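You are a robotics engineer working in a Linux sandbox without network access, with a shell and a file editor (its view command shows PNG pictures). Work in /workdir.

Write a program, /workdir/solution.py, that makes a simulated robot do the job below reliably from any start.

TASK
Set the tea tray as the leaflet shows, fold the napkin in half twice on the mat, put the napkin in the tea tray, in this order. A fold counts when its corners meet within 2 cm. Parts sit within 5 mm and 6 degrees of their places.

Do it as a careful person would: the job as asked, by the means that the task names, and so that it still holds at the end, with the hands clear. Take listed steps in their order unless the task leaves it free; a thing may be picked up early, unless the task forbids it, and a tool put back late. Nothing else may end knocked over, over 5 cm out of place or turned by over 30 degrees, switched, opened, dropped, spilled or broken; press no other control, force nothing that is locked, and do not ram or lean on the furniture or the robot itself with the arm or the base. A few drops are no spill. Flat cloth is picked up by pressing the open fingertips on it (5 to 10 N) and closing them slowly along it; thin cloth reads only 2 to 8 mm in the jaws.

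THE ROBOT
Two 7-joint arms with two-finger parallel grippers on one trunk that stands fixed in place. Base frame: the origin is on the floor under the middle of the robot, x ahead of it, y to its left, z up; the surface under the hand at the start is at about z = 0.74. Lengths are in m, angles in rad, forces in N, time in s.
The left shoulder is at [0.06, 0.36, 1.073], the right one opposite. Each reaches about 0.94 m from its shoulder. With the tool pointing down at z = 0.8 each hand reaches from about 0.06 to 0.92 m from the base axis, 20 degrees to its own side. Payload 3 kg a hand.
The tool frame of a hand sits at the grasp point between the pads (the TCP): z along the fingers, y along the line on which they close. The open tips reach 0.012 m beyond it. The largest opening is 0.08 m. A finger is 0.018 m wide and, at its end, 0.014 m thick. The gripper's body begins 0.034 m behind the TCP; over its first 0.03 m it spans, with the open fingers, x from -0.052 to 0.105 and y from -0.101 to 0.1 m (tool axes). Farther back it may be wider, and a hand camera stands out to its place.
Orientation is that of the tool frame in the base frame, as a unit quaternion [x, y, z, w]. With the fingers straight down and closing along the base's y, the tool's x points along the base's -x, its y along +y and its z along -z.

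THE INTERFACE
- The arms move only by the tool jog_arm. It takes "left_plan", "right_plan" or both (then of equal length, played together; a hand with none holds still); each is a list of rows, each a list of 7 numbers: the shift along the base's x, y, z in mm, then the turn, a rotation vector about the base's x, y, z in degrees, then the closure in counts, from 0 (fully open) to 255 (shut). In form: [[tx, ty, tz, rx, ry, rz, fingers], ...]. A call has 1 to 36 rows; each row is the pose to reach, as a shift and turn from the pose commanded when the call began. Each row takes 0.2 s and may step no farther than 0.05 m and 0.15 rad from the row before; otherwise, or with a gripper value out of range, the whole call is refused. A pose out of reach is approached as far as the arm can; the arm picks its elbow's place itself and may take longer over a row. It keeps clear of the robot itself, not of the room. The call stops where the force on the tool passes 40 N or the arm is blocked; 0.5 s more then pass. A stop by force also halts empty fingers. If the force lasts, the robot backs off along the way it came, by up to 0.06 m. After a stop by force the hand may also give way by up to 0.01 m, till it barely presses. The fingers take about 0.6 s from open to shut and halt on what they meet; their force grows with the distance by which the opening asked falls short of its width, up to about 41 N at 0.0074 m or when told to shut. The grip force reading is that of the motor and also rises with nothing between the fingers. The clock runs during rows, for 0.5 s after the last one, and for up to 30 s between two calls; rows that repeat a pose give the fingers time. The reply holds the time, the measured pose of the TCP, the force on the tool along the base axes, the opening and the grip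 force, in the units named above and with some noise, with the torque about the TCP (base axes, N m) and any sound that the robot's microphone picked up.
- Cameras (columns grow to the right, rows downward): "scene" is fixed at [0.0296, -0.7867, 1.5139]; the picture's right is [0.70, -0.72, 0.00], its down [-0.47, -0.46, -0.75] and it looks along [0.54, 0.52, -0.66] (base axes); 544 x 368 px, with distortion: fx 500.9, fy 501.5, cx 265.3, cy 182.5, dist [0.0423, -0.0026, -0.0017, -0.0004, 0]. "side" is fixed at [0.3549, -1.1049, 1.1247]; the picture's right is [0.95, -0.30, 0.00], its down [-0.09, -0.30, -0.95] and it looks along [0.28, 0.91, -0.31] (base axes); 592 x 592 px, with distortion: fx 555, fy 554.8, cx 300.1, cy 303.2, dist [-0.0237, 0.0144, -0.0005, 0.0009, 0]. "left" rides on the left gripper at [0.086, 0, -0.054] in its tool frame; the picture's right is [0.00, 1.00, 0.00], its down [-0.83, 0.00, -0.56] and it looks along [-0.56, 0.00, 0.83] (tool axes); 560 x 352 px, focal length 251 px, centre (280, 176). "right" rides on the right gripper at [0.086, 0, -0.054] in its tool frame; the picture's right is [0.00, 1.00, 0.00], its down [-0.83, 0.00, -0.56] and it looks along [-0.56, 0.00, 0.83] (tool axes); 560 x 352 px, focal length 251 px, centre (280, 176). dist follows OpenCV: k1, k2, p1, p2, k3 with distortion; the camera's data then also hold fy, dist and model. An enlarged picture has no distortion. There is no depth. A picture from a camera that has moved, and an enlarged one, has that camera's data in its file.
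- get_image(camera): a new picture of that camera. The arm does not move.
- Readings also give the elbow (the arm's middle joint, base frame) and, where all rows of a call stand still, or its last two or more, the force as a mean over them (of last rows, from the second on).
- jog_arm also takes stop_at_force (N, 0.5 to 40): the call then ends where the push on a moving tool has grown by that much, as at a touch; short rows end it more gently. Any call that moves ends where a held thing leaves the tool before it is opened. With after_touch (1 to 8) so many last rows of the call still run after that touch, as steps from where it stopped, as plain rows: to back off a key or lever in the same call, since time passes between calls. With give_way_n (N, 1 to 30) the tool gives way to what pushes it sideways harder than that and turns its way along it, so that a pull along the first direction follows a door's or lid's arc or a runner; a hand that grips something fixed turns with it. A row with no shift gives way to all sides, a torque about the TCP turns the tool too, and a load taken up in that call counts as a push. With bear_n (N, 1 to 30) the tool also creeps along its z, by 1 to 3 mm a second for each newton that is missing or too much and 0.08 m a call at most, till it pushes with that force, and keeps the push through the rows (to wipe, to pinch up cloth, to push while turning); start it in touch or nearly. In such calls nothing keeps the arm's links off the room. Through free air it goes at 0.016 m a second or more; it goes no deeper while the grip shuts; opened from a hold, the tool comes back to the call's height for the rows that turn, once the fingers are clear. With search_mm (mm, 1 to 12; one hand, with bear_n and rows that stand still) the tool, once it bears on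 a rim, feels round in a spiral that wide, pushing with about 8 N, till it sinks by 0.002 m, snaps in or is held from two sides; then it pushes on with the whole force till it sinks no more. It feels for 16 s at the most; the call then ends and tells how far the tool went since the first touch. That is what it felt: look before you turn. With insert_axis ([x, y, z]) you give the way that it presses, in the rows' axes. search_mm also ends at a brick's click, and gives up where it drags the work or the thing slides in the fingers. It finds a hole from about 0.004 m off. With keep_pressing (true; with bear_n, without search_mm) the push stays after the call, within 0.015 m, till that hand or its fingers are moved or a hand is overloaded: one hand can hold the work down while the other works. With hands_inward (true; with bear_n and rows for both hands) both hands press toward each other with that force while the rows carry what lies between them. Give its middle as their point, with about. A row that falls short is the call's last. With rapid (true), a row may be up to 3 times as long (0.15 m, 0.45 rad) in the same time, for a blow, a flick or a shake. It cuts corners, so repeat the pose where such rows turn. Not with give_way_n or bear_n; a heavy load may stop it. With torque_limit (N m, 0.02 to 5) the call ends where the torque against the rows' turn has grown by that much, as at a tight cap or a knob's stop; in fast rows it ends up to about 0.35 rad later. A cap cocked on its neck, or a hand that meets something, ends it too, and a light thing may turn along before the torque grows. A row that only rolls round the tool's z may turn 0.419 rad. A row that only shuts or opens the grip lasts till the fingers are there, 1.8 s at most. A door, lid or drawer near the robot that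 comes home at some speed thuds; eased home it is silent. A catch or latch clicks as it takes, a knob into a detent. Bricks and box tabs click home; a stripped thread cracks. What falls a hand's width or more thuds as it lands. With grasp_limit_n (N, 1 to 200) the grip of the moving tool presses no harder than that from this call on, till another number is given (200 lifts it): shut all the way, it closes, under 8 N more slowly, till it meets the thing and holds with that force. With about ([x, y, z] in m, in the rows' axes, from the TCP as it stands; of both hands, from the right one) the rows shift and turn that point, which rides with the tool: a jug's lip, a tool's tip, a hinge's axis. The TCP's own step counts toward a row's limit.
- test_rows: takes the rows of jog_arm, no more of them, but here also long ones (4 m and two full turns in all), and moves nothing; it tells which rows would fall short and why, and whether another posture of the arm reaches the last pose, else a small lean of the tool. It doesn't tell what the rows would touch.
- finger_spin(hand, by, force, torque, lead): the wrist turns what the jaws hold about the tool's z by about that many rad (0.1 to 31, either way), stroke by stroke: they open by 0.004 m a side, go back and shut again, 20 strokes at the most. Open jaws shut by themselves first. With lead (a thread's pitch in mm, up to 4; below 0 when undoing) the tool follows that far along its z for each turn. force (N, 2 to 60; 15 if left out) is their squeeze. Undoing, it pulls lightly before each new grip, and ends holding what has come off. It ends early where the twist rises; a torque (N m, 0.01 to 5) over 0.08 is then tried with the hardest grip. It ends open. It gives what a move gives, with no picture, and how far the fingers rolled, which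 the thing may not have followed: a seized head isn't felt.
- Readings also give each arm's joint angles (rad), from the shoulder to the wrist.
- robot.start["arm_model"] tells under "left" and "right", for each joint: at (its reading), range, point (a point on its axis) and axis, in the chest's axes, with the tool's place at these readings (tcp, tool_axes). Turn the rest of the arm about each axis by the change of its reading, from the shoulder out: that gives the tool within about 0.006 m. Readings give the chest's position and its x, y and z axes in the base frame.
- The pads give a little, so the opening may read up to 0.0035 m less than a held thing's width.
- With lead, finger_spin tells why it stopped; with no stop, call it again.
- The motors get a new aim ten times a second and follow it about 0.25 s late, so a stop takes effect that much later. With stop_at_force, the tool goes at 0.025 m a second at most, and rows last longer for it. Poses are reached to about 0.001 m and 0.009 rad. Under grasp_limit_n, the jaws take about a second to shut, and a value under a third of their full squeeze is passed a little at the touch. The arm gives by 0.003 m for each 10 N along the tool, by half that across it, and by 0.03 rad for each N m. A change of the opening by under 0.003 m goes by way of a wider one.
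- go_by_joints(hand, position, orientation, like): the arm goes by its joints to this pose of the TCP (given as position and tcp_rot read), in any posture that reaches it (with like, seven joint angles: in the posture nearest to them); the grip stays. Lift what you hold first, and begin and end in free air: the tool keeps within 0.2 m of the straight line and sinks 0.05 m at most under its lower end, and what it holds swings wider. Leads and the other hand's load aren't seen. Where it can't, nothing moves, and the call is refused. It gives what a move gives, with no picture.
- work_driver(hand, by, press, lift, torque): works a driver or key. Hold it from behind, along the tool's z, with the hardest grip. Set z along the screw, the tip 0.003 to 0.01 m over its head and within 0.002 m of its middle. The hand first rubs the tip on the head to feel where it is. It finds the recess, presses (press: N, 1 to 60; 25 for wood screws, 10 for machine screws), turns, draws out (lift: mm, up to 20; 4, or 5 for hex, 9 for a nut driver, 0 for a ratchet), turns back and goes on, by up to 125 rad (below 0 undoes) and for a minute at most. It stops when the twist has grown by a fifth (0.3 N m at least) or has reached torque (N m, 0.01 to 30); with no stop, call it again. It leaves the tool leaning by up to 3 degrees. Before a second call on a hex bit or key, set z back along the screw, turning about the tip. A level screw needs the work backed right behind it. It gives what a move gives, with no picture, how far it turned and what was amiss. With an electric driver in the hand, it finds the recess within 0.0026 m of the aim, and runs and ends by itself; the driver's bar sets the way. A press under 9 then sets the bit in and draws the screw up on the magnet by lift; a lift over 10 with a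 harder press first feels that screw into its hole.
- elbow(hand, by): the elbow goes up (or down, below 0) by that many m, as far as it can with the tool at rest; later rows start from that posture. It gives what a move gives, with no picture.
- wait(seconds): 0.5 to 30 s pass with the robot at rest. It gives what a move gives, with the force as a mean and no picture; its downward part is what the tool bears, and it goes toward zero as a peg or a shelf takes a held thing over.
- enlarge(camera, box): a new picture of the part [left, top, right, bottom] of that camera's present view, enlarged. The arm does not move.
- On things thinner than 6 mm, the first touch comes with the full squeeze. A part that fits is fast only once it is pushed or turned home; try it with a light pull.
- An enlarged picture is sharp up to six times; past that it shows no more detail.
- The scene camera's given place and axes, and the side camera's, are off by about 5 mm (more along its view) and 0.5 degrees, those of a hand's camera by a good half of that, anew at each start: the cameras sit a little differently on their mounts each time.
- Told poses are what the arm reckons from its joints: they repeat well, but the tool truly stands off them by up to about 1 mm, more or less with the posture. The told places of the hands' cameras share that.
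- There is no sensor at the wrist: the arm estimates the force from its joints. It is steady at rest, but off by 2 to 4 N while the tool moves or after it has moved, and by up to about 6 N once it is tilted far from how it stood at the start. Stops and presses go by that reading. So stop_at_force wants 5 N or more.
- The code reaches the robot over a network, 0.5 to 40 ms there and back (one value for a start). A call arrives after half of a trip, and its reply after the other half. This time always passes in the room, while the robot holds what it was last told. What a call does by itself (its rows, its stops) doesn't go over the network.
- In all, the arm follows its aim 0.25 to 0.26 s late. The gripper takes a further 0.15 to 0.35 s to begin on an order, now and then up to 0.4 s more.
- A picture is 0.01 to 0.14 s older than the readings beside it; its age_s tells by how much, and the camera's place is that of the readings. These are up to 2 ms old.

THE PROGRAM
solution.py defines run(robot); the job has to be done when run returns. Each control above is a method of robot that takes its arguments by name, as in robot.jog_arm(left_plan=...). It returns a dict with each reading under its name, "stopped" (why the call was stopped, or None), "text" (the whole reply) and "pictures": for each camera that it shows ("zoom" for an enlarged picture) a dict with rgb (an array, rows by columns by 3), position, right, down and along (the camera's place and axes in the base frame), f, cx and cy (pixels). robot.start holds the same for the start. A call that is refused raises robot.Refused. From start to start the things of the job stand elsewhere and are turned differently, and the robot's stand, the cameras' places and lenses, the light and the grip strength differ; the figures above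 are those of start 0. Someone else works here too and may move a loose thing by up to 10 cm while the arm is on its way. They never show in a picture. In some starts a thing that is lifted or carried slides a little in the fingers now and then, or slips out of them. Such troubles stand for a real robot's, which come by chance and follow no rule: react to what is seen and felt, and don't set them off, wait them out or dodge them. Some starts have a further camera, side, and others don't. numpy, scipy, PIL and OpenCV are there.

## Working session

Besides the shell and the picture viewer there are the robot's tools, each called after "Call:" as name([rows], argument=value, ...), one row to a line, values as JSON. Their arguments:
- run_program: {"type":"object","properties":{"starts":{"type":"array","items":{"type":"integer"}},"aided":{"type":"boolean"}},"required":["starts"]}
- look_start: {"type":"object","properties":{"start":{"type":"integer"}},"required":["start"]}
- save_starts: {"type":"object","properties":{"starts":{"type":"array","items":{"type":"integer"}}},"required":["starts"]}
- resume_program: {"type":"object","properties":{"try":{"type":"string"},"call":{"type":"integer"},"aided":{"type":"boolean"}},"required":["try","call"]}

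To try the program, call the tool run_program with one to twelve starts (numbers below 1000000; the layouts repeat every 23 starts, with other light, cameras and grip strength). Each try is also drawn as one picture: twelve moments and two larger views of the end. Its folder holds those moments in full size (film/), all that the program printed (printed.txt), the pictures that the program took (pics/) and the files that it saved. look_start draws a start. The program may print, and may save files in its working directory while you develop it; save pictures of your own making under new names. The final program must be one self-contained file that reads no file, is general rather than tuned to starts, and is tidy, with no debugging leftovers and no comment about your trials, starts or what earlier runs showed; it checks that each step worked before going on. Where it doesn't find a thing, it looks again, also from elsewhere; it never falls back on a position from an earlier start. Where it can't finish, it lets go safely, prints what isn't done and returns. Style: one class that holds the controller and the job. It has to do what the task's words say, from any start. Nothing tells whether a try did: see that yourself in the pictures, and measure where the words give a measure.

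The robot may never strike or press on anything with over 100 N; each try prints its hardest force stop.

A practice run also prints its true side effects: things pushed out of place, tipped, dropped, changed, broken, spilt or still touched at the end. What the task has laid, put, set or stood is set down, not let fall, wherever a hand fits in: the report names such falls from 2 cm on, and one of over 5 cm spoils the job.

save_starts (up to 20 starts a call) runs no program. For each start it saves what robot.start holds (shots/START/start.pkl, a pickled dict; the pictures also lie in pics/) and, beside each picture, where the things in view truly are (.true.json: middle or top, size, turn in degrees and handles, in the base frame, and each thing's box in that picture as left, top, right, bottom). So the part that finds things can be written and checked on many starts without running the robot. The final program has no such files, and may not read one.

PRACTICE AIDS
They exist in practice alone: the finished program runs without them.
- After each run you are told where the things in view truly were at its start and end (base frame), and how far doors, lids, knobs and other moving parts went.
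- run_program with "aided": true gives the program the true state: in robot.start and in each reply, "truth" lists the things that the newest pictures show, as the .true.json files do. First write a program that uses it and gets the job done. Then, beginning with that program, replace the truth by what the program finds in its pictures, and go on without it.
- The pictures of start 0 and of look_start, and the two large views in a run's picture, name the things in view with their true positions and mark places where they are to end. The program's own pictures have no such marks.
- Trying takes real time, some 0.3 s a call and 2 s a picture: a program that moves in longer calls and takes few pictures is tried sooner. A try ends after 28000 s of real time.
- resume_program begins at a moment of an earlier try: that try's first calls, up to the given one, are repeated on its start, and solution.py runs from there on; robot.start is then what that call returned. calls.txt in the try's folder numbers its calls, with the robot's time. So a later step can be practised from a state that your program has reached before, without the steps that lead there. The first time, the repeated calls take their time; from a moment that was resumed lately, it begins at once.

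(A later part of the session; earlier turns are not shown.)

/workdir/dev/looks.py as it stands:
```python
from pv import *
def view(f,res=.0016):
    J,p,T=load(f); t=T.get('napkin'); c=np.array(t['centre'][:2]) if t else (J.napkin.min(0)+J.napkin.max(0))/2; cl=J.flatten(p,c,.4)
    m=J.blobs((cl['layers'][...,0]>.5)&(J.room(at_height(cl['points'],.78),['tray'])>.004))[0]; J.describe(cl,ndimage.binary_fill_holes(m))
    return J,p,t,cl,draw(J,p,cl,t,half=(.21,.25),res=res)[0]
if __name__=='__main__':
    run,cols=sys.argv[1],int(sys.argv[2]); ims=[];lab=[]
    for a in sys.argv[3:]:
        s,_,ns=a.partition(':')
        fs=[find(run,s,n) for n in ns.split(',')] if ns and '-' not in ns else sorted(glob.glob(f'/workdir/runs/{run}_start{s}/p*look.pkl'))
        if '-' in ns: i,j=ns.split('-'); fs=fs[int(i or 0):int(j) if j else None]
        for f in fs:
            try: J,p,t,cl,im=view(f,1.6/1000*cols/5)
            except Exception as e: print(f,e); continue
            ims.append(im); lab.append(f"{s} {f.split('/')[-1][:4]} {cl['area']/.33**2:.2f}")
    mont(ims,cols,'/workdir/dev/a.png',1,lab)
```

```bash
cd /workdir; cat src/6_cloth_see.py; cat dev/x7.py dev/x12.py dev/c1.py dev/build.sh dev/lg.sh dev/ed.py
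```

```text
    # ---------------------------------------------------------------- seeing the napkin

    def flatten(self, picture, centre, half):
        """The picture laid on the mat: where it shows the napkin, and how red that is there."""
        points = self.plane(centre, (half, half), CELL, CLOTH_Z)
        shows = self.sample(picture, self.napkin_pixels(picture), points)
        red = self.sample(picture, np.clip(picture["colour"][..., 0] + 0.1, 0, 0.9), points)
        return dict(points=points[..., :2], layers=np.dstack([shows, red]))

    def look_at_napkin(self, toward=None):
        """A view of the whole napkin, with its outline and corners; from over its middle, or its end `toward` that heading."""
        for attempt in range(6):
            if not len(self.napkin):
                self.search(attempt)
                continue
            middle = (self.napkin.min(0) + self.napkin.max(0)) / 2
            ring = unit(np.arange(0, 360, 15))
            cover = self.napkin[np.argmax(self.napkin @ ring.T, 0)] + (0.05 + 0.02 * attempt) * ring
            target = middle if toward is None else self.napkin[np.argmax(self.napkin @ unit(toward))]
            cloth = self.flatten(self.view(HANDS, target, cover, 0.48 + 0.025 * attempt), middle, 0.4)
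            shows = cloth["layers"][..., 0]
            pieces = self.blobs((shows > 0.5) & (self.room(at_height(cloth["points"], 0.78), ["tray"]) > 0.004), 1500)
            self.napkin = cloth["points"][pieces[0]][::40] if pieces else np.zeros((0, 2))
            if not pieces:
                continue
            if attempt >= 2 or not (self.morph(pieces[0], cv2.MORPH_DILATE, 3) & np.isnan(shows)).any():
                return self.describe(cloth, ndimage.binary_fill_holes(pieces[0]))
        raise RuntimeError("the napkin was not found")

    def describe(self, cloth, mask):
        shows = cloth["layers"][..., 0]
        shows[...] = np.where(np.isnan(shows), np.nan, mask)
        cloth.update(inside=cloth["points"][mask], area=mask.sum() * CELL ** 2, tips=self.tips(cloth))
        corners = [self.fit_corner(cloth, *tip) for tip in cloth["tips"]]
        cloth["corners"] = []
        for corner in sorted(corners, key=lambda corner: -corner["score"]):
            if corner["score"] > 0.55 and all(length(corner["at"] - other["at"]) > 0.02 for other in cloth["corners"]):
                cloth["corners"].append(corner)
        return cloth

    @staticmethod
    def quad(cloth):
        """The four points of the outline that span the most, anticlockwise: place, way into the cloth and score as a corner."""
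        inside = cloth["inside"]
        hull = cv2.convexHull(inside.astype(np.float32))[:, 0].astype(float)
        cross = np.outer(hull[:, 0], hull[:, 1]) - np.outer(hull[:, 1], hull[:, 0])
        triangles = cross[:, :, None] + cross[None] + cross.T[:, None]
        i, j = np.unravel_index(np.argmax(triangles.max(2) - triangles.min(2)), cross.shape)
        result = []
        for tip in hull[[i, triangles[i, j].argmin(), j, triangles[i, j].argmax()]]:
            near = [corner for corner in cloth["corners"] if length(corner["at"] - tip) < 0.14 * (corner["score"] - 0.45)]
            if near:
                blunt = max(length(inside - near[0]["at"]).min() - 0.003, 0)
                result.append(dict(near[0], tip=tip, inward=normed(near[0]["edges"].sum(0)), score=near[0]["score"] - 10 * blunt))
            else:
                result.append(dict(at=tip, tip=tip, inward=normed(inside[length(inside - tip) < 0.04].mean(0) - tip), score=0.4))
        return result

    def tips(self, cloth):
        """The points at which the outline juts out, each with the direction that leads into the cloth."""
        shows, radius = cloth["layers"][..., 0], int(0.024 / CELL)
        mask = shows > 0.5
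        disc = cv2.getStructuringElement(cv2.MORPH_ELLIPSE, (2 * radius + 1,) * 2) / (np.pi * radius ** 2)
        share = cv2.filter2D(np.nan_to_num(shows), -1, disc)
        rim = mask & ~self.morph(mask, cv2.MORPH_ERODE, 1) & (share < 0.4)
        inside, tips = cloth["points"][mask], []
        for point in cloth["points"][rim][np.argsort(share[rim])]:
            if all(length(point - tip) > 0.025 for tip, _ in tips):
                tips.append((point, normed(inside[length(inside - point) < 0.04].mean(0) - point)))
        return tips[:12]

    @staticmethod
    def read(cloth, points):
        """The view's layers at points of the mat, given as rows by columns."""
        cells = ((points - cloth["points"][0, 0]) / CELL).astype(np.float32)
        return cv2.remap(cloth["layers"], cells[..., 1], cells[..., 0], cv2.INTER_LINEAR, borderValue=(np.nan,) * 4)

    @staticmethod
    def plaid(material):
        """How red the napkin is at these places, measured from its white corner."""
        white = np.clip(0.5 + (PLAID / 6 - abs(wrap(material - PLAID / 6, 0, PLAID))) / 0.003, 0, 1)
        return (1 - 0.7 * white[..., 0]) * (1 - 0.7 * white[..., 1])

    def fit_patch(self, cloth, place, offsets, red, inside, stages):
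        """Moves a patch, given as offsets from a place (x, y, angle), to where it fits best: (score, place)."""
        known = np.isfinite(inside)
        plain = inside > 0.5
        red = normed(red[plain] - red[plain].mean())
        for reach, swing in stages:
            places = place + np.stack(grid(*[np.linspace(-r, r, 7) for r in (*np.broadcast_to(reach, 2), swing)]), -1)
            places[:, :2] = place[:2] + (places[:, :2] - place[:2]) @ axes(place[2])
            points = places[:, None, :2] + offsets[:, :1] * unit(places[:, 2])[:, None] + offsets[:, 1:] * unit(places[:, 2] + 90)[:, None]
            shows, seen = np.moveaxis(self.read(cloth, points), -1, 0)
            seen = np.nan_to_num(seen[:, plain], nan=0.45)
            wrong = np.nan_to_num(abs(shows - inside), nan=0.3)
            scores = normed(seen - seen.mean(1, keepdims=True)) @ red - wrong[:, plain].mean(1)
            if (known & ~plain).any():
                scores -= 0.8 * wrong[:, known & ~plain].mean(1)
            place = places[np.argmax(scores)]
        return scores.max(), place

    def fit_corner(self, cloth, tip, inward):
        """The napkin's corner that fits a tip best: its place, its two edges and where in the plaid they begin."""
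        steps = np.r_[-0.009, -0.006, -0.003, np.arange(0.002, 0.047, 0.003)]
        offsets = np.stack(grid(steps, steps), -1)
        inside = (offsets > 0).all(1).astype(float)
        fits = []
        for begins in itertools.product((0, PLAID / 3), repeat=2):
            fits.append((*self.fit_patch(cloth, vec(*tip, heading(inward) - 45), offsets, self.plaid(offsets + begins), inside,
                                         ((0.006, 21), (0.002, 6))), begins))
        score, place, begins = max(fits, key=lambda fit: fit[0])
        return dict(score=score, at=place[:2], edges=axes(place[2]), begins=vec(*begins))

    def fit_plaid(self, cloth, place, begins, along, across, reach):
        """Moves a place (x, y, angle) that stands for a corner of the plaid till the checks in a box beside it fit."""
        offsets = np.stack(grid(np.arange(*along, 0.003), np.arange(*across, 0.003)), -1)
        return self.fit_patch(cloth, place, offsets, self.plaid(offsets + begins), np.ones(len(offsets)),
                              ((reach, 9), (0.003, 3), (0.001, 1)))

    @staticmethod
    def next_corner(begins, steps=1):
        """Where in the plaid the edges begin at the corner that comes so many steps later, anticlockwise."""
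        for _ in range(steps % 4):
            begins = vec(begins[1], PLAID / 3 - begins[0])
        return begins

    def border(self, cloth, start, way):
        """The point at which a strip that leads that way from the start leaves the cloth."""
        along, aside = np.arange(0, 0.07, 0.0005), np.linspace(-0.012, 0.012, 9)
        strip = start + aside[:, None, None] * unit(way + 90) + along[:, None] * unit(way)
        return start + 0.0005 * np.median(np.nansum(self.read(cloth, strip)[..., 0], 1)) * unit(way)

    def middles(self, cloth):
        """The middles of opposite edges that lie flat, found by counting the checks from a clear corner.

        Each entry holds both middles (x, y, the edge's direction) and where in the plaid the first edge begins.
        """
        found = []
        for corner, back in itertools.product([tip for tip in self.quad(cloth) if tip["score"] > 0.8], (0, 1)):
            begins, places = self.next_corner(corner["begins"], -back), [vec(*corner["at"], heading(corner["edges"][0]) - 90 * back)]
            for along, across in [(checks * (1 - 2 * back), 0) for checks in (1.0, 2.0, 2.0)] + [(0, 2.0)] * 5:
                score, place = self.fit_plaid(cloth, placed(places[-1], (along * PLAID, across * PLAID, 0)), begins, (-0.03, 0.03),
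                                              (-0.042, -0.006) if across else (0.006, 0.042), 0.006)
                if score < 0.6:
                    break
                places.append(place)
            else:
                pair = places[3], places[-1] + vec(0, 0, 180)
                misses = [length(self.border(cloth, placed(place, (0, 0.03, 0))[:2], place[2] - 90) - place[:2]) for place in pair]
                central = length((pair[0] + pair[1])[:2] / 2 - cloth["inside"].mean(0)) < 0.028
                if central and max(misses) < 0.0045 and all(length(place[:2] - other[0][:2]) > 0.05 for place in pair for other in found):
                    found.append((*pair, begins))
        return found

    def read_fold(self, cloth, fold):
        """Measures a folded napkin, given roughly which way its fold faces and how its top layer's plaid begins.

        Returns None if it hasn't that shape. Else the fold gains, for the left end, the middle and the right end
        of the open edge: the top layer's places there, and the gaps (along, aside) to the layer under it.
        """
        tips = np.array([tip["at"] for tip in self.quad(cloth)])
        tips = np.roll(tips, -np.argmax(tips @ unit(fold["facing"] + 45)), 0)
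        sides = np.roll(tips, -1, 0) - tips
        if (abs(length(sides) - np.tile([NAPKIN / 2, fold["long"]], 2)) > 0.045).any():
            return None
        facing = heading(sides[3] - sides[1] + (sides[2] - sides[0]) @ axes(90)) - 90
        frame, tops, gaps, scores, widths = axes(facing), [], [], [], []
        for index, side in ((1, 1), (2, -1)):
            inner = tips[index] + vec(0.03, -0.03 * side) @ frame
            outer = self.border(cloth, inner, facing + 180) + self.border(cloth, inner, facing + 90 * side) - inner
            fits = [self.fit_plaid(cloth, vec(*(outer + vec(along, -across * side) @ frame), facing + 90 * (index - 2)),
                                   self.next_corner(fold["begins"], index - 2), (0.004, 0.046), (0.004, 0.046), 0.012)
                    for along, across in ((0.01, 0.008), (0.03, 0.008), (0.01, 0.028))]
            score, top = max(fits, key=lambda fit: fit[0] + 0.15 * (fit is fits[0]))
            own = top[2] - 90 * (index - 2)
            inner = top[:2] + vec(0.022, -0.022 * side) @ axes(own)
            gaps.append([(length(self.border(cloth, inner, own + turn) - inner) - 0.023) * sign for turn, sign in ((180, -1), (90 * side, side))])
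            widths.append(2 * (self.border(cloth, top[:2] + vec(0.125, -0.045 * side) @ frame, facing) - top[:2]) @ frame[0] - NAPKIN)
            tops.append(top[:2])
            scores.append(score)
        _, middle = self.fit_plaid(cloth, vec(*np.mean(tops, 0), facing - 90), self.next_corner(fold["begins"], -1),
                                   (-0.033, 0.033), (0.004, 0.04), 0.011)
        inner = middle[:2] + 0.022 * frame[0]
        aside = gaps[0][1] + gaps[1][1]
        gaps.insert(1, [0.023 - length(self.border(cloth, inner, facing + 180) - inner), aside])
        tops.insert(1, middle[:2])
        return dict(fold, facing=facing, tops=np.array(tops), gaps=np.array(gaps), widths=vec(*widths), scores=vec(*scores), cloth=cloth)

_c5=TeaTrayJob.call
def _c6(s,control,**k):
    if s.now['time']>CAP and control=='enlarge': raise RuntimeError('cap')
    return _c5(s,control,**k)
TeaTrayJob.call=_c6
CAP=1050
for _name in 'even free_corner smooth clear_hands'.split(): _trace(_name)
def _run(s):
    try: s.survey(); s.set_tray(); s.place_napkin(); s.set_tray(); _log('DONE')
    finally: s.clear_hands()
TeaTrayJob.run=_run
def _truth(s,tag):
    t=_T.get('napkin')
    if not t: return
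    c=np.array(t['own_corners']); d=np.sort([length(c[i,:2]-c[j,:2]) for i in range(4) for j in range(i)])
    _log('           FOLD',tag,'dists',(1000*d).round().astype(int).tolist(),('z'+str((1000*c[:,2]-743).round().astype(int).tolist()) if d[-1]<.1 else ''),'open',t['lies_open'],'mid',t['centre'][:2])
CLOTH_LOG=False
for _name in 'halve quarter stow lay pinch let_go offset stroke recentre part_layers'.split(): _trace(_name)
def _truth(s,tag):
    t=_T.get('napkin')
    if not t: return
    c=np.array(t['own_corners'])[:,:2]; d=np.sort([length(c[i]-c[j]) for i in range(4) for j in range(i)])
    _log('           FOLD',tag,'dists',(1000*d).round().astype(int).tolist(),'open',t['lies_open'],'mid',t['centre'][:2])
_look=TeaTrayJob.look_at_napkin
def _look2(s,*a,**k):
    _stack.append('look'); c=_look(s,*a,**k); _stack.pop(); q=s.quad(c); P=np.array([k['at'] for k in q])
    _log(f"{s.now['time']:6.1f} #{s._calls}   LOOK p{_n[0]} area {c['area']/NAPKIN**2:.2f}",*[f"{k['score']:.2f}" for k in q],(1000*length(P-np.roll(P,1,0))).astype(int),(1000*length(P[:2]-P[2:])).astype(int)); _truth(s,''); return c
TeaTrayJob.look_at_napkin=_look2
_rf=TeaTrayJob.read_fold
def _rf2(s,c,f):
    r=_rf(s,c,f); pickle.dump({k:f[k] for k in('facing','begins','long')},open(f'fold{_n[0]:03d}.pkl','wb')); t=_T.get('napkin')
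    if r is None: _log('           READ none'); return r
    tr=''
    if t:
        C=np.array(t['own_corners'])[:,:2]; fr=axes(r['facing'])
        tr=[(1000*(C[length(C-top)<.06]-top)@fr.T).round().astype(int).tolist() for top in r['tops'][::2]]
    _log('           READ',(1000*r['gaps']).round().astype(int).tolist(),'w',(1000*r['widths']).round().astype(int).tolist(),r['scores'].round(2),'true',tr); return r
TeaTrayJob.read_fold=_rf2
_plan=TeaTrayJob.plan_lay
def _plan2(s,name,ch):
    pl=_plan(s,name,ch)
    if pl: _log(f"           PLAN {name} cost {pl['cost']:.2f} site {_fmt(pl['site'])}",*[f"{h[0]} {w[0][:2].round(3)} {w[0][3]:.0f}>{w[-1][3]:.0f} t{w[0][4:6]@unit(w[0][3]):.0f} L{length(w[:,4:6]).max():.0f}" for h,w in pl['ways'].items()])
    elif ch: _log('           NOPLAN',name,len(ch))
    return pl
TeaTrayJob.plan_lay=_plan2
_call3=TeaTrayJob.call
def _call4(s,control,**k):
    if control in('go_by_joints','elbow'): b=s.now[k['hand']+'_joint angles']
    r=_call3(s,control,**k)
    if control in('go_by_joints','elbow'): _log('           JOINTS',control,k['hand'],np.round(b,1).tolist(),np.round(s.now[k['hand']+'_joint angles'],1).tolist(),r['stopped'])
    if 'leant' in r['text'] and r['stopped']: _log('           ELBOWS',s.now['left_elbow'],s.now['right_elbow'],s.wall)
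    return r
TeaTrayJob.call=_call4
for _name in 'regrip drag trim'.split(): _trace(_name)
_pd=TeaTrayJob.plan_drag
def _pd2(s,*a):
    pl=_pd(s,*a)
    if pl: w=pl['ways'][s.tray_hand]; _log(f"           PLAN drag cost {pl['cost']:.2f} from {_fmt(a[0])} site {_fmt(pl['site'])} yaw {w[0,3]:.0f}>{w[-1,3]:.0f} L{length(w[:,4:6]).max():.0f} z{w[:,2].max():.3f}")
    else: _log('           NOPLAN drag',_fmt(a[0]))
    return pl
TeaTrayJob.plan_drag=_pd2
#!/bin/bash
cd /workdir; cat src/[0-8]*.py > dev/clean.py; cat dev/clean.py dev/tail.py "$@" > solution.py; python3 -c "import ast;ast.parse(open('solution.py').read())"; wc -l dev/clean.py
#!/bin/bash
# lg.sh RUN starts : compact cloth log
r=$1; shift
for s in "$@"; do echo "== $s"; awk '/ halve |RESUMED/{p=1} p' /workdir/runs/${r}_start$s/log.txt | grep -E 'LOOK|READ|PLAN|FOLD|stopped in|leant|-> pinch F|offset None|Error|NOTE|DONE| (stroke|recentre|halve|stow) \[|-> stroke F' | grep -v 'left the tool' | sed -E 's/; the commanded.*//; s/  +/ /g; s/[lr]\[[^]]*\] F\[[^]]*\] //g; s/ mid.*//; s/ open [0-9.]+//; s/ g[0-9.]+//g; s/#[0-9]+ //; s/LOOK (p[0-9]+) area ([0-9.]+) ([^[]*).*/\1 \2 (\3)/; s/FOLD dists \[([0-9]+), ([0-9]+), [0-9]+, [0-9]+, [0-9]+, ([0-9]+)\]/d\1,\2,\3/; s/, /,/g; s/PLAN (\w+) cost ([-0-9.]+).*/\1:\2/; s/^ *[0-9.]+ +(stroke|recentre|halve|stow) .*/ \1/; s/ ?w0\.[0-9]+//g; s/ \)/)/; s/([ (])0\./\1./g; s/true \[\[\],/T[/; s/stopped in row [0-9]+ //' | awk '/^ *[0-9.]+ p[0-9]/{printf "\n%s",$0;next} {printf "%s",$0}' | sed -E 's/ \([.0-9 ]+\)( d[0-9,]+( z\S+)? READ)/\1/; s/^ *([0-9]+)\.[0-9] /\1 /' | cut -c1-240; echo; done
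def sub(p,a,b):
    p='/workdir/src/'+p; s=open(p).read(); assert s.count(a)==1,(p,s.count(a),a); open(p,'w').write(s.replace(a,b))
def cut(p,a,b,new):
    p='/workdir/src/'+p; s=open(p).read(); i=s.index(a); j=s.index(b,i) if b else len(s); open(p,'w').write(s[:i]+new+s[j:])
```

```bash
cd /workdir; cat src/3_see.py; cat src/4_survey.py | head -150
```

```text
    # ---------------------------------------------------------------- pictures

    def picture(self, hand, around=None):
        """A picture of that hand's camera, enlarged to the points `around` if there are any."""
        tool = Rotation.from_quat(self.now[hand + "_tcp_rot"]).as_matrix()
        box = None
        if around is not None:
            nominal = dict(hand=hand, tool=tool, position=self.now[hand + "_position"] + tool @ CAMERA_PLACE,
                           axes=tool @ CAMERA_AXES, f=251.0, centre=vec(280, 176))
            pixels = self.pixels(nominal, np.reshape(around, (-1, 3)))
            box = np.r_[np.maximum(pixels.min(0), 0), np.minimum(pixels.max(0), [560, 352])].astype(int)
        if box is None or min(box[2:] - box[:2]) < 30:
            raw = self.call("get_image", camera=hand)["pictures"][hand]
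        else:
            raw = self.call("enlarge", camera=hand, box=box.tolist())["pictures"]["zoom"]
        return self.develop(hand, raw)

    def develop(self, hand, raw):
        rgb = np.asarray(raw["rgb"], np.float32)
        logs = np.log(cv2.GaussianBlur(rgb, (0, 0), 0.9) + 4)
        colour = np.dstack([logs[..., 0] - logs[..., 1], logs[..., 2] - logs[..., 1], logs[..., 1]])
        if hand not in self.wood:
            woody = colour[(abs(colour[..., 0] - 0.18) < 0.16) & (abs(colour[..., 1] + 0.47) < 0.25)]
            self.wood[hand] = np.median(woody[woody[:, 2] > np.percentile(woody[:, 2], 40)], 0)
        picture = dict(hand=hand, tool=Rotation.from_quat(self.now[hand + "_tcp_rot"]).as_matrix(),
                       position=vec(*raw["position"]), axes=np.array([raw["right"], raw["down"], raw["along"]]).T,
                       f=raw["f"], centre=vec(raw["cx"], raw["cy"]), rgb=rgb, colour=colour - self.wood[hand])
        balls = []
        for side in HANDS:
            place = shifted(self.measured(side), opening=1000 * self.width(side))
            centres, radii, _ = self.arm(side, place)
            count = FINGERS if side == hand else None
            balls.append(np.c_[centres, np.minimum(1.5 * radii, radii + 0.015)][:count])
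            if self.load[side]:
                radius, height, _ = PARTS[self.load[side]]
                balls.append([[*(place[:3] - UP * drop), 1.45 * radius] for drop in (0, height - 0.025)])
        picture["clear"] = ~self.hidden(picture, np.concatenate(balls))
        return picture

    def hidden(self, picture, balls):
        """The pixels that the balls (x, y, z, radius) cover."""
        height, width = picture["rgb"].shape[:2]
        origin, rays = self.rays(picture, np.stack(np.meshgrid(np.arange(2, width, 4), np.arange(2, height, 4)), -1))
        offsets = balls[:, :3] - origin
        depths = normed(rays) @ offsets.T
        covered = (depths > 0) & (length(offsets) ** 2 - depths ** 2 < balls[:, 3] ** 2)
        return cv2.resize(covered.any(-1).astype(np.uint8), (width, height), interpolation=cv2.INTER_NEAREST) > 0

    def camera(self, picture):
        """The camera's place and axes, corrected for how it sits on its mount."""
        mount, tool = self.mount[picture["hand"]], picture["tool"]
        return picture["position"] + tool @ mount[:3], Rotation.from_rotvec(tool @ mount[3:]).as_matrix() @ picture["axes"]

    def pixels(self, picture, points):
        origin, frame = self.camera(picture)
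        local = (points - origin) @ frame
        return local[..., :2] / np.maximum(local[..., 2:], 1e-3) * picture["f"] + picture["centre"]

    def rays(self, picture, pixels):
        origin, frame = self.camera(picture)
        return origin, at_height((pixels - picture["centre"]) / picture["f"], 1.0) @ frame.T

    def on_plane(self, picture, pixels, z):
        origin, rays = self.rays(picture, pixels)
        return origin[:2] + rays[..., :2] * ((z - origin[2]) / np.minimum(rays[..., 2], -1e-3))[..., None]

    def sample(self, picture, layer, points):
        """The layer's values where the points (rows by columns) show; NaN where they are out of sight."""
        pixels = (self.pixels(picture, points) - 0.5).astype(np.float32)
        values = cv2.remap(layer.astype(np.float32), pixels, None, cv2.INTER_LINEAR, borderMode=cv2.BORDER_REPLICATE)
        values[cv2.remap(picture["clear"].astype(np.uint8), pixels, None, cv2.INTER_NEAREST) == 0] = np.nan
        return values

    @staticmethod
    def plane(centre, half, step, z, angle=0.0):
        """A level grid of points; its first index runs along `angle`."""
        offsets = np.stack(np.meshgrid(*[np.arange(-h, h + step / 2, step) for h in half], indexing="ij"), -1)
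        return at_height(centre[:2] + offsets @ axes(angle), z)

    @staticmethod
    def blobs(mask, least=1):
        """The connected parts of a mask, the largest first."""
        count, labels, stats, _ = cv2.connectedComponentsWithStats(mask.astype(np.uint8))
        order = 1 + np.argsort(-stats[1:count, cv2.CC_STAT_AREA])
        return [labels == label for label in order if stats[label, cv2.CC_STAT_AREA] >= least]

    @staticmethod
    def morph(mask, operation, radius):
        disc = cv2.getStructuringElement(cv2.MORPH_ELLIPSE, (2 * int(radius) + 1,) * 2)
        return cv2.morphologyEx(mask.astype(np.uint8), operation, disc) > 0

    @staticmethod
    def outline(place, half, count=40):
        """Points along the sides of a rectangle at place (x, y, yaw), and their outward normals."""
        frame, along = axes(place[2]), np.linspace(-0.93, 0.93, count)[:, None]
        sides = [(sign * frame[i], half[i], half[1 - i] * frame[1 - i]) for i in (0, 1) for sign in (1, -1)]
        return (np.concatenate([place[:2] + distance * normal + along * side for normal, distance, side in sides]),
                np.repeat([side[0] for side in sides], count, 0))

    def viewpoint(self, hand, target, cover, height, other):
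        """A pose from which the hand's camera looks down on the target from about that height and sees the `cover`."""
        yaw, lean, aside = grid(np.arange(-210, 211, 15), (-30, -22, -12, 0), np.linspace(-0.4, 0.4, 9))
        skew = np.degrees(np.arctan(aside)) - 23 - lean
        poses = pose((0, 0), 0, yaw, lean[:, None] * unit(yaw))
        eye, tool = at_height(target[:2] - (aside * height)[:, None] * unit(yaw), TABLE_Z + height), self.turn(poses)
        poses[:, :3] = eye - tool.apply(CAMERA_PLACE)
        local = (cover - eye[:, None]) @ (tool.as_matrix() @ CAMERA_AXES)
        right, down = abs(local[..., 0]) / local[..., 2], local[..., 1] / local[..., 2]
        unseen = np.maximum.reduce([right - 1.08, abs(down) - 0.68, np.minimum(-down - 0.33, right - 0.3), 0 * down])
        cost = (4 * np.maximum(0.025 - self.slack({hand: poses, OTHER[hand]: other}), 0) + 0.012 * (aside / 0.2) ** 2
                + 0.0001 * (skew ** 2 + abs(yaw - self.aim[hand][3])) + 0.03 * length(poses[:, :3] - self.aim[hand][:3])
                + unseen.max(1))
        return cost.min(), poses[np.argmin(cost)]

    def view(self, hands, target, cover, height, enlarged=True):
        """Looks down on the target and the points round it with the hand that suits best; the other steps aside."""
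        options, cover = [], at_height(cover, MAT_Z)
        for hand in hands:
            other = OTHER[hand]
            aside = {other: self.rest(other)} if length(self.aim[other][:2] - target[:2]) < 0.42 else {}
            if aside and length(aside[other][:2] - target[:2]) < 0.42:
                aside[other][2] += 0.08
            cost, goal = self.viewpoint(hand, target, cover, height, aside.get(other, self.aim[other]))
            options.append((cost, hand, {hand: shifted(goal, opening=0 if self.load[hand] else 80), **aside}))
        _, hand, goals = min(options, key=lambda option: option[0])
        self.travel(goals)
        return self.picture(hand, cover if enlarged else None)
    # ---------------------------------------------------------------- finding the things

    def survey(self):
        """Finds the mat, the table, the leaflet, the tray and the parts, and how the hand cameras sit."""
        def look(place, z, yaw, lean):
            self.move({hand: [pose(place * vec(1, SIDE[hand]), z, -yaw * SIDE[hand], lean)] for hand in HANDS})
            return [self.picture(hand) for hand in HANDS]

        self.move({hand: [shifted(self.aim[hand], z=max(0, 1.1 - self.aim[hand][2]))] for hand in HANDS})
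        pictures = look((0.46, 0.30), 1.2, 0, (-12, 0)) + look((0.58, 0.28), 1.17, 0, (0, 0))
        self.find_table(pictures)
        ahead = np.clip(self.mat[0], 0.5, 0.68)
        pictures += look((ahead, 0.19), 1.1, 90, (0, 0)) + look((ahead + 0.03, 0.2), 1.07, 170, (15, 0))
        self.calibrate(pictures)
        self.find_leaflet(pictures)
        self.find_loose_things(pictures)

    def overhead(self, pictures, points):
        """The colours at the points, one layer for each picture."""
        return np.array([self.sample(picture, picture["colour"], points) for picture in pictures])

    @staticmethod
    def share(found, colours):
        """In how large a share of the pictures that show a point it passed the test."""
        return found.sum(0) / np.maximum(np.isfinite(colours[..., 0]).sum(0), 1)

    def find_table(self, pictures):
        points = self.plane(vec(0.7, 0), (0.55, 0.9), 0.004, TABLE_Z)
        colours = self.overhead(pictures, points)
        wood = self.morph(self.share(length(colours[..., :2]) < 0.09, colours) > 0.4, cv2.MORPH_OPEN, 2)
        if not wood.any():
            raise RuntimeError("the table was not found")
        self.table = np.percentile(points[wood][:, :2], (0.2, 99.8), axis=0)
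        inside = ((points[..., :2] > self.table[0]) & (points[..., :2] < self.table[1])).all(-1)
        blue = self.share(length(colours[..., :2] - MAT_COLOUR) < 0.11, colours) > 0.5
        mats = self.blobs(self.morph(blue & inside, cv2.MORPH_OPEN, 2), 2000)
        if not mats:
            raise RuntimeError("the mat was not found")
        centre, size, angle = cv2.minAreaRect(points[mats[0]][:, :2].astype(np.float32))
        turns = round(angle / 90)
        self.mat, self.mat_half = vec(*centre, angle - 90 * turns), np.roll(size, turns) / 2 + 0.002
        near_end = self.table[np.argmin(abs(self.table[:, 1] - self.mat[1])), 1]
        self.wall = near_end + 0.025 * np.sign(near_end)

    def calibrate(self, pictures):
        """Fits the mat and both camera mounts so that the mat's edges agree in all pictures."""
        def adopt(values):
            self.mat, self.mat_half = values[:3], values[3:5]
            self.mount = dict(zip(HANDS, values[5:].reshape(2, 6)))
            return self.outline(self.mat, self.mat_half)

        def misses(values):
            points, normals = adopt(values)
            parts = [values[5:] / np.tile([0.003] * 3 + [0.005] * 3, 2), (self.mat_half - MAT_HALF) / 0.0002]
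            for picture, good, pixels, z in edges:
                seen = self.on_plane(picture, pixels, z)
                distance = length(at_height(seen, z) - picture["position"])
                parts.append(((seen - points[good]) * normals[good]).sum(1) / (0.002 * distance))
            return np.concatenate(parts)

        values = np.r_[self.mat, self.mat_half, np.zeros(12)]
        for reach in (0.018, 0.007):
            points, normals = adopt(values)
            offsets, edges = np.linspace(-reach, reach, 61), []
            for picture in pictures:
                z = np.where(((picture["position"][:2] - points) * normals).sum(1) > 0, TABLE_Z, MAT_Z)
                lines = at_height(points[:, None] + offsets[:, None] * normals[:, None], z[:, None])
                colour = self.sample(picture, picture["colour"][..., :2], lines)
                good = (length(colour[:, :8].mean(1) - MAT_COLOUR) < 0.13) & (length(colour[:, -8:].mean(1)) < 0.1)
                light = np.nan_to_num(self.sample(picture, picture["rgb"][..., 0] ** 2.2, lines))[good]
                rising = ndimage.gaussian_filter1d(light, 3, order=1, mode="nearest")
                weights = np.maximum(rising - 0.5 * rising.max(1, keepdims=True), 0) + 1e-9
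                found = points[good] + (weights @ offsets / weights.sum(1))[:, None] * normals[good]
                edges.append((picture, good, self.pixels(picture, at_height(found, z[good])), z[good]))
            scale = np.r_[0.001, 0.001, 0.1, np.full(14, 0.001)]
            values = optimize.least_squares(misses, values, loss="soft_l1", x_scale=scale).x
        adopt(values)

    def find_leaflet(self, pictures):
        """The middle of the leaflet's foot, the way that it faces and its half width."""
        points = self.plane(self.table.mean(0), (self.table[1] - self.table[0]) / 2 - 0.01, 0.003, TABLE_Z)
        colours = self.overhead(pictures, points)
        bare = (length(colours[..., :2]) < 0.1) | (length(colours[..., :2] - MAT_COLOUR) < 0.11)
        paper = (length(colours[..., :2] - PAPER_COLOUR) < 0.1) & (colours[..., 2] > -0.6)
        off_mat = (abs((points[..., :2] - self.mat[:2]) @ axes(self.mat[2]).T) > self.mat_half).any(-1)
        sheet = (self.share(paper, colours) > 0.3) & (self.share(bare, colours) < 0.26) & off_mat
        sheets = self.blobs(self.morph(self.morph(sheet, cv2.MORPH_CLOSE, 2), cv2.MORPH_OPEN, 2), 600)
        if not sheets:
            raise RuntimeError("the leaflet was not found")
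        hull = cv2.convexHull(points[sheets[0]][:, :2].astype(np.float32))[:, 0].astype(float)
        facing = heading(self.mat[:2] - hull.mean(0))
        angles = 180 * round(facing / 180) + np.arange(-30, 30, 0.5)
        cloud = points[sheets[0]][:, :2]
        fronts = cloud @ unit(angles).T
        foot = fronts > np.percentile(fronts, 99.7, axis=0) - 0.012
        best = np.argmax(foot.sum(0))
        frame = axes(angles[best])
        ends = np.percentile(cloud[foot[:, best]] @ frame[1], (0, 100))
        middle = vec(np.percentile(fronts[:, best], 99.7) + 0.002, ends.mean()) @ frame
        self.leaflet = vec(*middle, angles[best], max(0.21, np.diff(ends)[0] / 2))

    def leaflet_pixels(self, picture):
        """The pixels that the leaflet covers."""
        back = (LEAFLET_TOP_Z - TABLE_Z) * np.tan(LEAFLET_SLOPE)
        section = [(0.004, TABLE_Z), (0.01 - back, LEAFLET_TOP_Z + 0.005), (-0.02 - back, LEAFLET_TOP_Z + 0.005),
                   (-LEAFLET_DEPTH, TABLE_Z)]
        corners = np.array([at_height(self.leaflet[:2] + vec(front, side * (self.leaflet[3] + 0.008)) @ axes(self.leaflet[2]), z)
                            for front, z in section for side in (-1, 1)])
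        return self.covered(picture, corners)

    def covered(self, picture, corners):
        """The pixels that the convex body with these corners covers."""
        shares = np.linspace(0, 1, 12)[:, None, None, None]
        points = (shares * corners[:, None] + (1 - shares) * corners).reshape(-1, 3)
        origin, frame = self.camera(picture)
        points = points[(points - origin) @ frame[:, 2] > 0.02]
        mask = np.zeros(picture["clear"].shape, np.uint8)
        if len(points):
            cv2.fillConvexPoly(mask, cv2.convexHull(self.pixels(picture, points).astype(np.int32)), 1)
        return mask > 0

    def find_loose_things(self, pictures):
        if not self.find_tray(pictures):
            raise RuntimeError("the tray was not found")
        self.tray_hand = "left" if self.tray[1] > 0 else "right"
        for name in [name for name in PARTS if not self.seated(name)]:
            sightings = list(filter(None, (self.find_part(picture, name) for picture in pictures)))
            self.parts.pop(name, None)
            if sightings:
                places = np.array([foot for _, foot in sightings])
                agree = length(places[:, None] - places) < 0.015
                best = np.argmax(agree @ [score for score, _ in sightings])
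                self.parts[name] = np.median(places[agree[best]], 0)
        points = self.plane(self.mat, self.mat_half + 0.1, 0.004, MAT_Z + 0.01)
        seen = np.array([self.sample(picture, self.napkin_pixels(picture), points) for picture in pictures])
        cloth = self.blobs(self.share(seen > 0.5, seen[..., None]) > 0.55)
        if cloth:
            self.napkin = points[cloth[0]][::5, :2]

    def napkin_pixels(self, picture):
        """The pixels that show the napkin: its red checks and the white between them, which the tray's sheen resembles."""
        red, blue, light = np.moveaxis(picture["colour"].astype(np.float32), -1, 0)
        scale = picture["f"] / (picture["position"][2] - MAT_Z)
        checks = (red > 0.55) & (blue > 0.08) & ~self.leaflet_pixels(picture)
        near = self.morph(checks, cv2.MORPH_DILATE, np.ceil(0.016 * scale))
        weight, level = (cv2.GaussianBlur(checks * layer, (0, 0), 0.008 * scale) for layer in (1.0, red + light))
        tray = self.covered(picture, at_height(self.outline(self.tray, TRAY_HALF, 2)[0], TRAY_RIM_Z))
        bright = red + light + tray * (3 * blue - 0.76) > level / (weight + 1e-6) - 0.3
        cloth = checks | (near & bright & (blue > 0.13) & (red - 0.5 * blue > -0.37))
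        return self.morph(self.morph(cloth, cv2.MORPH_CLOSE, np.ceil(0.002 * scale)), cv2.MORPH_OPEN, np.ceil(0.002 * scale))
```

```bash
cd /workdir/dev; cat t58.py; cat t57.py; cat tail.py | head -80; nproc
```

```text
from looks import *
import time
for s,n in((3,64),(9,51),(17,62),(21,84),(13,90),(1,87)):
    J,p,T=load(find('098',s,n)); t=time.time(); S,C=J.sites('first'); J.sites('second'); t1=time.time()
    tot=C+J.strain('first',S); out=[]
    for y in np.unique(S[:,2]):
        i=np.flatnonzero(S[:,2]==y); i=i[tot[i].argmin()]
        pl=J.plan_lay('second',[(0,placed(S[i],LAYS['first']['then'][1:]))])
        out.append(f"{y:.0f}({(S[:,2]==y).sum()}):{tot[i]:.1f}+{pl['cost'] if pl else 9:.1f}")
    print(s,J.mat.round(2),round(t1-t,1),round(time.time()-t1,1),*out)
from looks import *
import time
class Stop(Exception): pass
def lay(s,name,cloth,ch):
    t=time.time(); pl=s.plan_lay(name,ch); print(' ',name,'none' if not pl else (round(pl['cost'],2),pl['site'].round(2)),'grips',ch[0][1].round(2).tolist(),round(time.time()-t,1)); raise Stop
TeaTrayJob.lay=lay; TeaTrayJob.trim=lambda s,f:False
for s,n in((1,87),(2,67),(3,64),(4,77),(5,53),(8,69),(8,78),(9,51),(17,62),(21,84)):
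    J,p,t,cl,im=view(find('098',s,n)); fold=pickle.load(open(f'/workdir/runs/098_start{s}/fold{n:03d}.pkl','rb'))
    J.look_at_napkin=lambda: cl; print(s,n,round(fold['facing']),end='')
    try: J.quarter(fold)
    except Stop: pass


# ======== development tail
import pickle, traceback, time as _time
np.set_printoptions(precision=4,suppress=True,linewidth=200)
def _log(*a): open('log.txt','a').write(' '.join(map(str,a))+'\n')
def _fmt(v):
    if isinstance(v,np.ndarray): return str(np.round(v,4).tolist()) if v.size<=10 else f'<{v.shape}>'
    if isinstance(v,dict): return f"<fold {v['facing']:.0f}>" if 'facing' in v else f"<plan {v['done']}>" if 'ways' in v else '<pic>' if 'rgb' in v else '<cloth>' if 'layers' in v else '{'+', '.join(f'{k}:{_fmt(x)}' for k,x in v.items())+'}'
    if isinstance(v,(list,tuple)): return '['+', '.join(map(_fmt,v[:8]))+']'
    if isinstance(v,(float,np.floating)): return f'{v:.4f}'
    return str(v)
_depth=[0]; _T={}; _n=[0]; _stack=[]
def _trace(name):
    f=getattr(TeaTrayJob,name)
    def g(s,*a,**k):
        _log(f"{s.now['time']:6.1f} #{getattr(s,'_calls',0)} "+'  '*_depth[0]+name,_fmt(a),_fmt(k) if k else ''); _depth[0]+=1; _stack.append(name)
        try: r=f(s,*a,**k)
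        finally: _depth[0]-=1; _stack.pop()
        if r is not None: _log('        '+'  '*_depth[0]+'-> '+name,_fmt(r))
        return r
    setattr(TeaTrayJob,name,g)
_call=TeaTrayJob.call
def _call2(s,control,**k):
    r=_call(s,control,**k); s._calls=getattr(s,'_calls',0)+1
    for t in r.get('truth') or []: _T[t['name']+('T' if 'top' in t else '')]=t
    hs=[h for h in HANDS if h+'_plan' in k]
    if control=='jog_arm':
        extra=[l for l in r['text'].split('\n') if not l.startswith(('time','left_','right_','chest','stops so far')) and 'joints allow' not in l and 'hardest press' not in l and 'head pan' not in l and l.strip()]
        if extra or 'bear_n' in k or 'grasp_limit_n' in k:
            _log('          '+'  '*_depth[0]+'.',' '.join(f"{h[0]}{s.now[h+'_position']} F{s.now[h+'_force']} w{s.width(h)} g{s.now[h+'_finger_force']}" for h in hs),' / '.join('touch' if 'as much as' in e else e[:200] for e in extra))
    return r
TeaTrayJob.call=_call2
_pic=TeaTrayJob.picture
def _pic2(s,hand,around=None):
    p=_pic(s,hand,around); _n[0]+=1
    name=f"p{_n[0]:03d}_{'_'.join(_stack[-2:])}"
    st={k:v for k,v in s.__dict__.items() if k not in('robot','now','best_sites')}; st['now']={k:v for k,v in s.now.items() if k not in('pictures','truth','arm_model')}
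    pickle.dump((dict(p,rgb=p['rgb'].astype(np.uint8),colour=p['colour'].astype(np.float16)),st,dict(_T)),open(name+'.pkl','wb'))
    t=_T.get('napkin'); _log('          '+'  '*_depth[0]+'pic',name,hand,(f"open {t['lies_open']} {t['own_corners']}" if t and CLOTH_LOG else ''))
    return p
TeaTrayJob.picture=_pic2
CLOTH_LOG=False
for _name in 'survey set_tray seat search look_at_tray tray_is_set pick put insert release'.split(): _trace(_name)
def run(robot):
    job=TeaTrayJob(robot)
    try: job.run()
    except Exception as e: _log(''.join(l for l in traceback.format_tb(e.__traceback__) if ', in g\n' not in l)[-900:],repr(e)); print(repr(e))
    _log('END',job.now['time'],'cpu',round(_time.process_time(),1),_fmt(job.parts),_fmt(job.tray))
2
```

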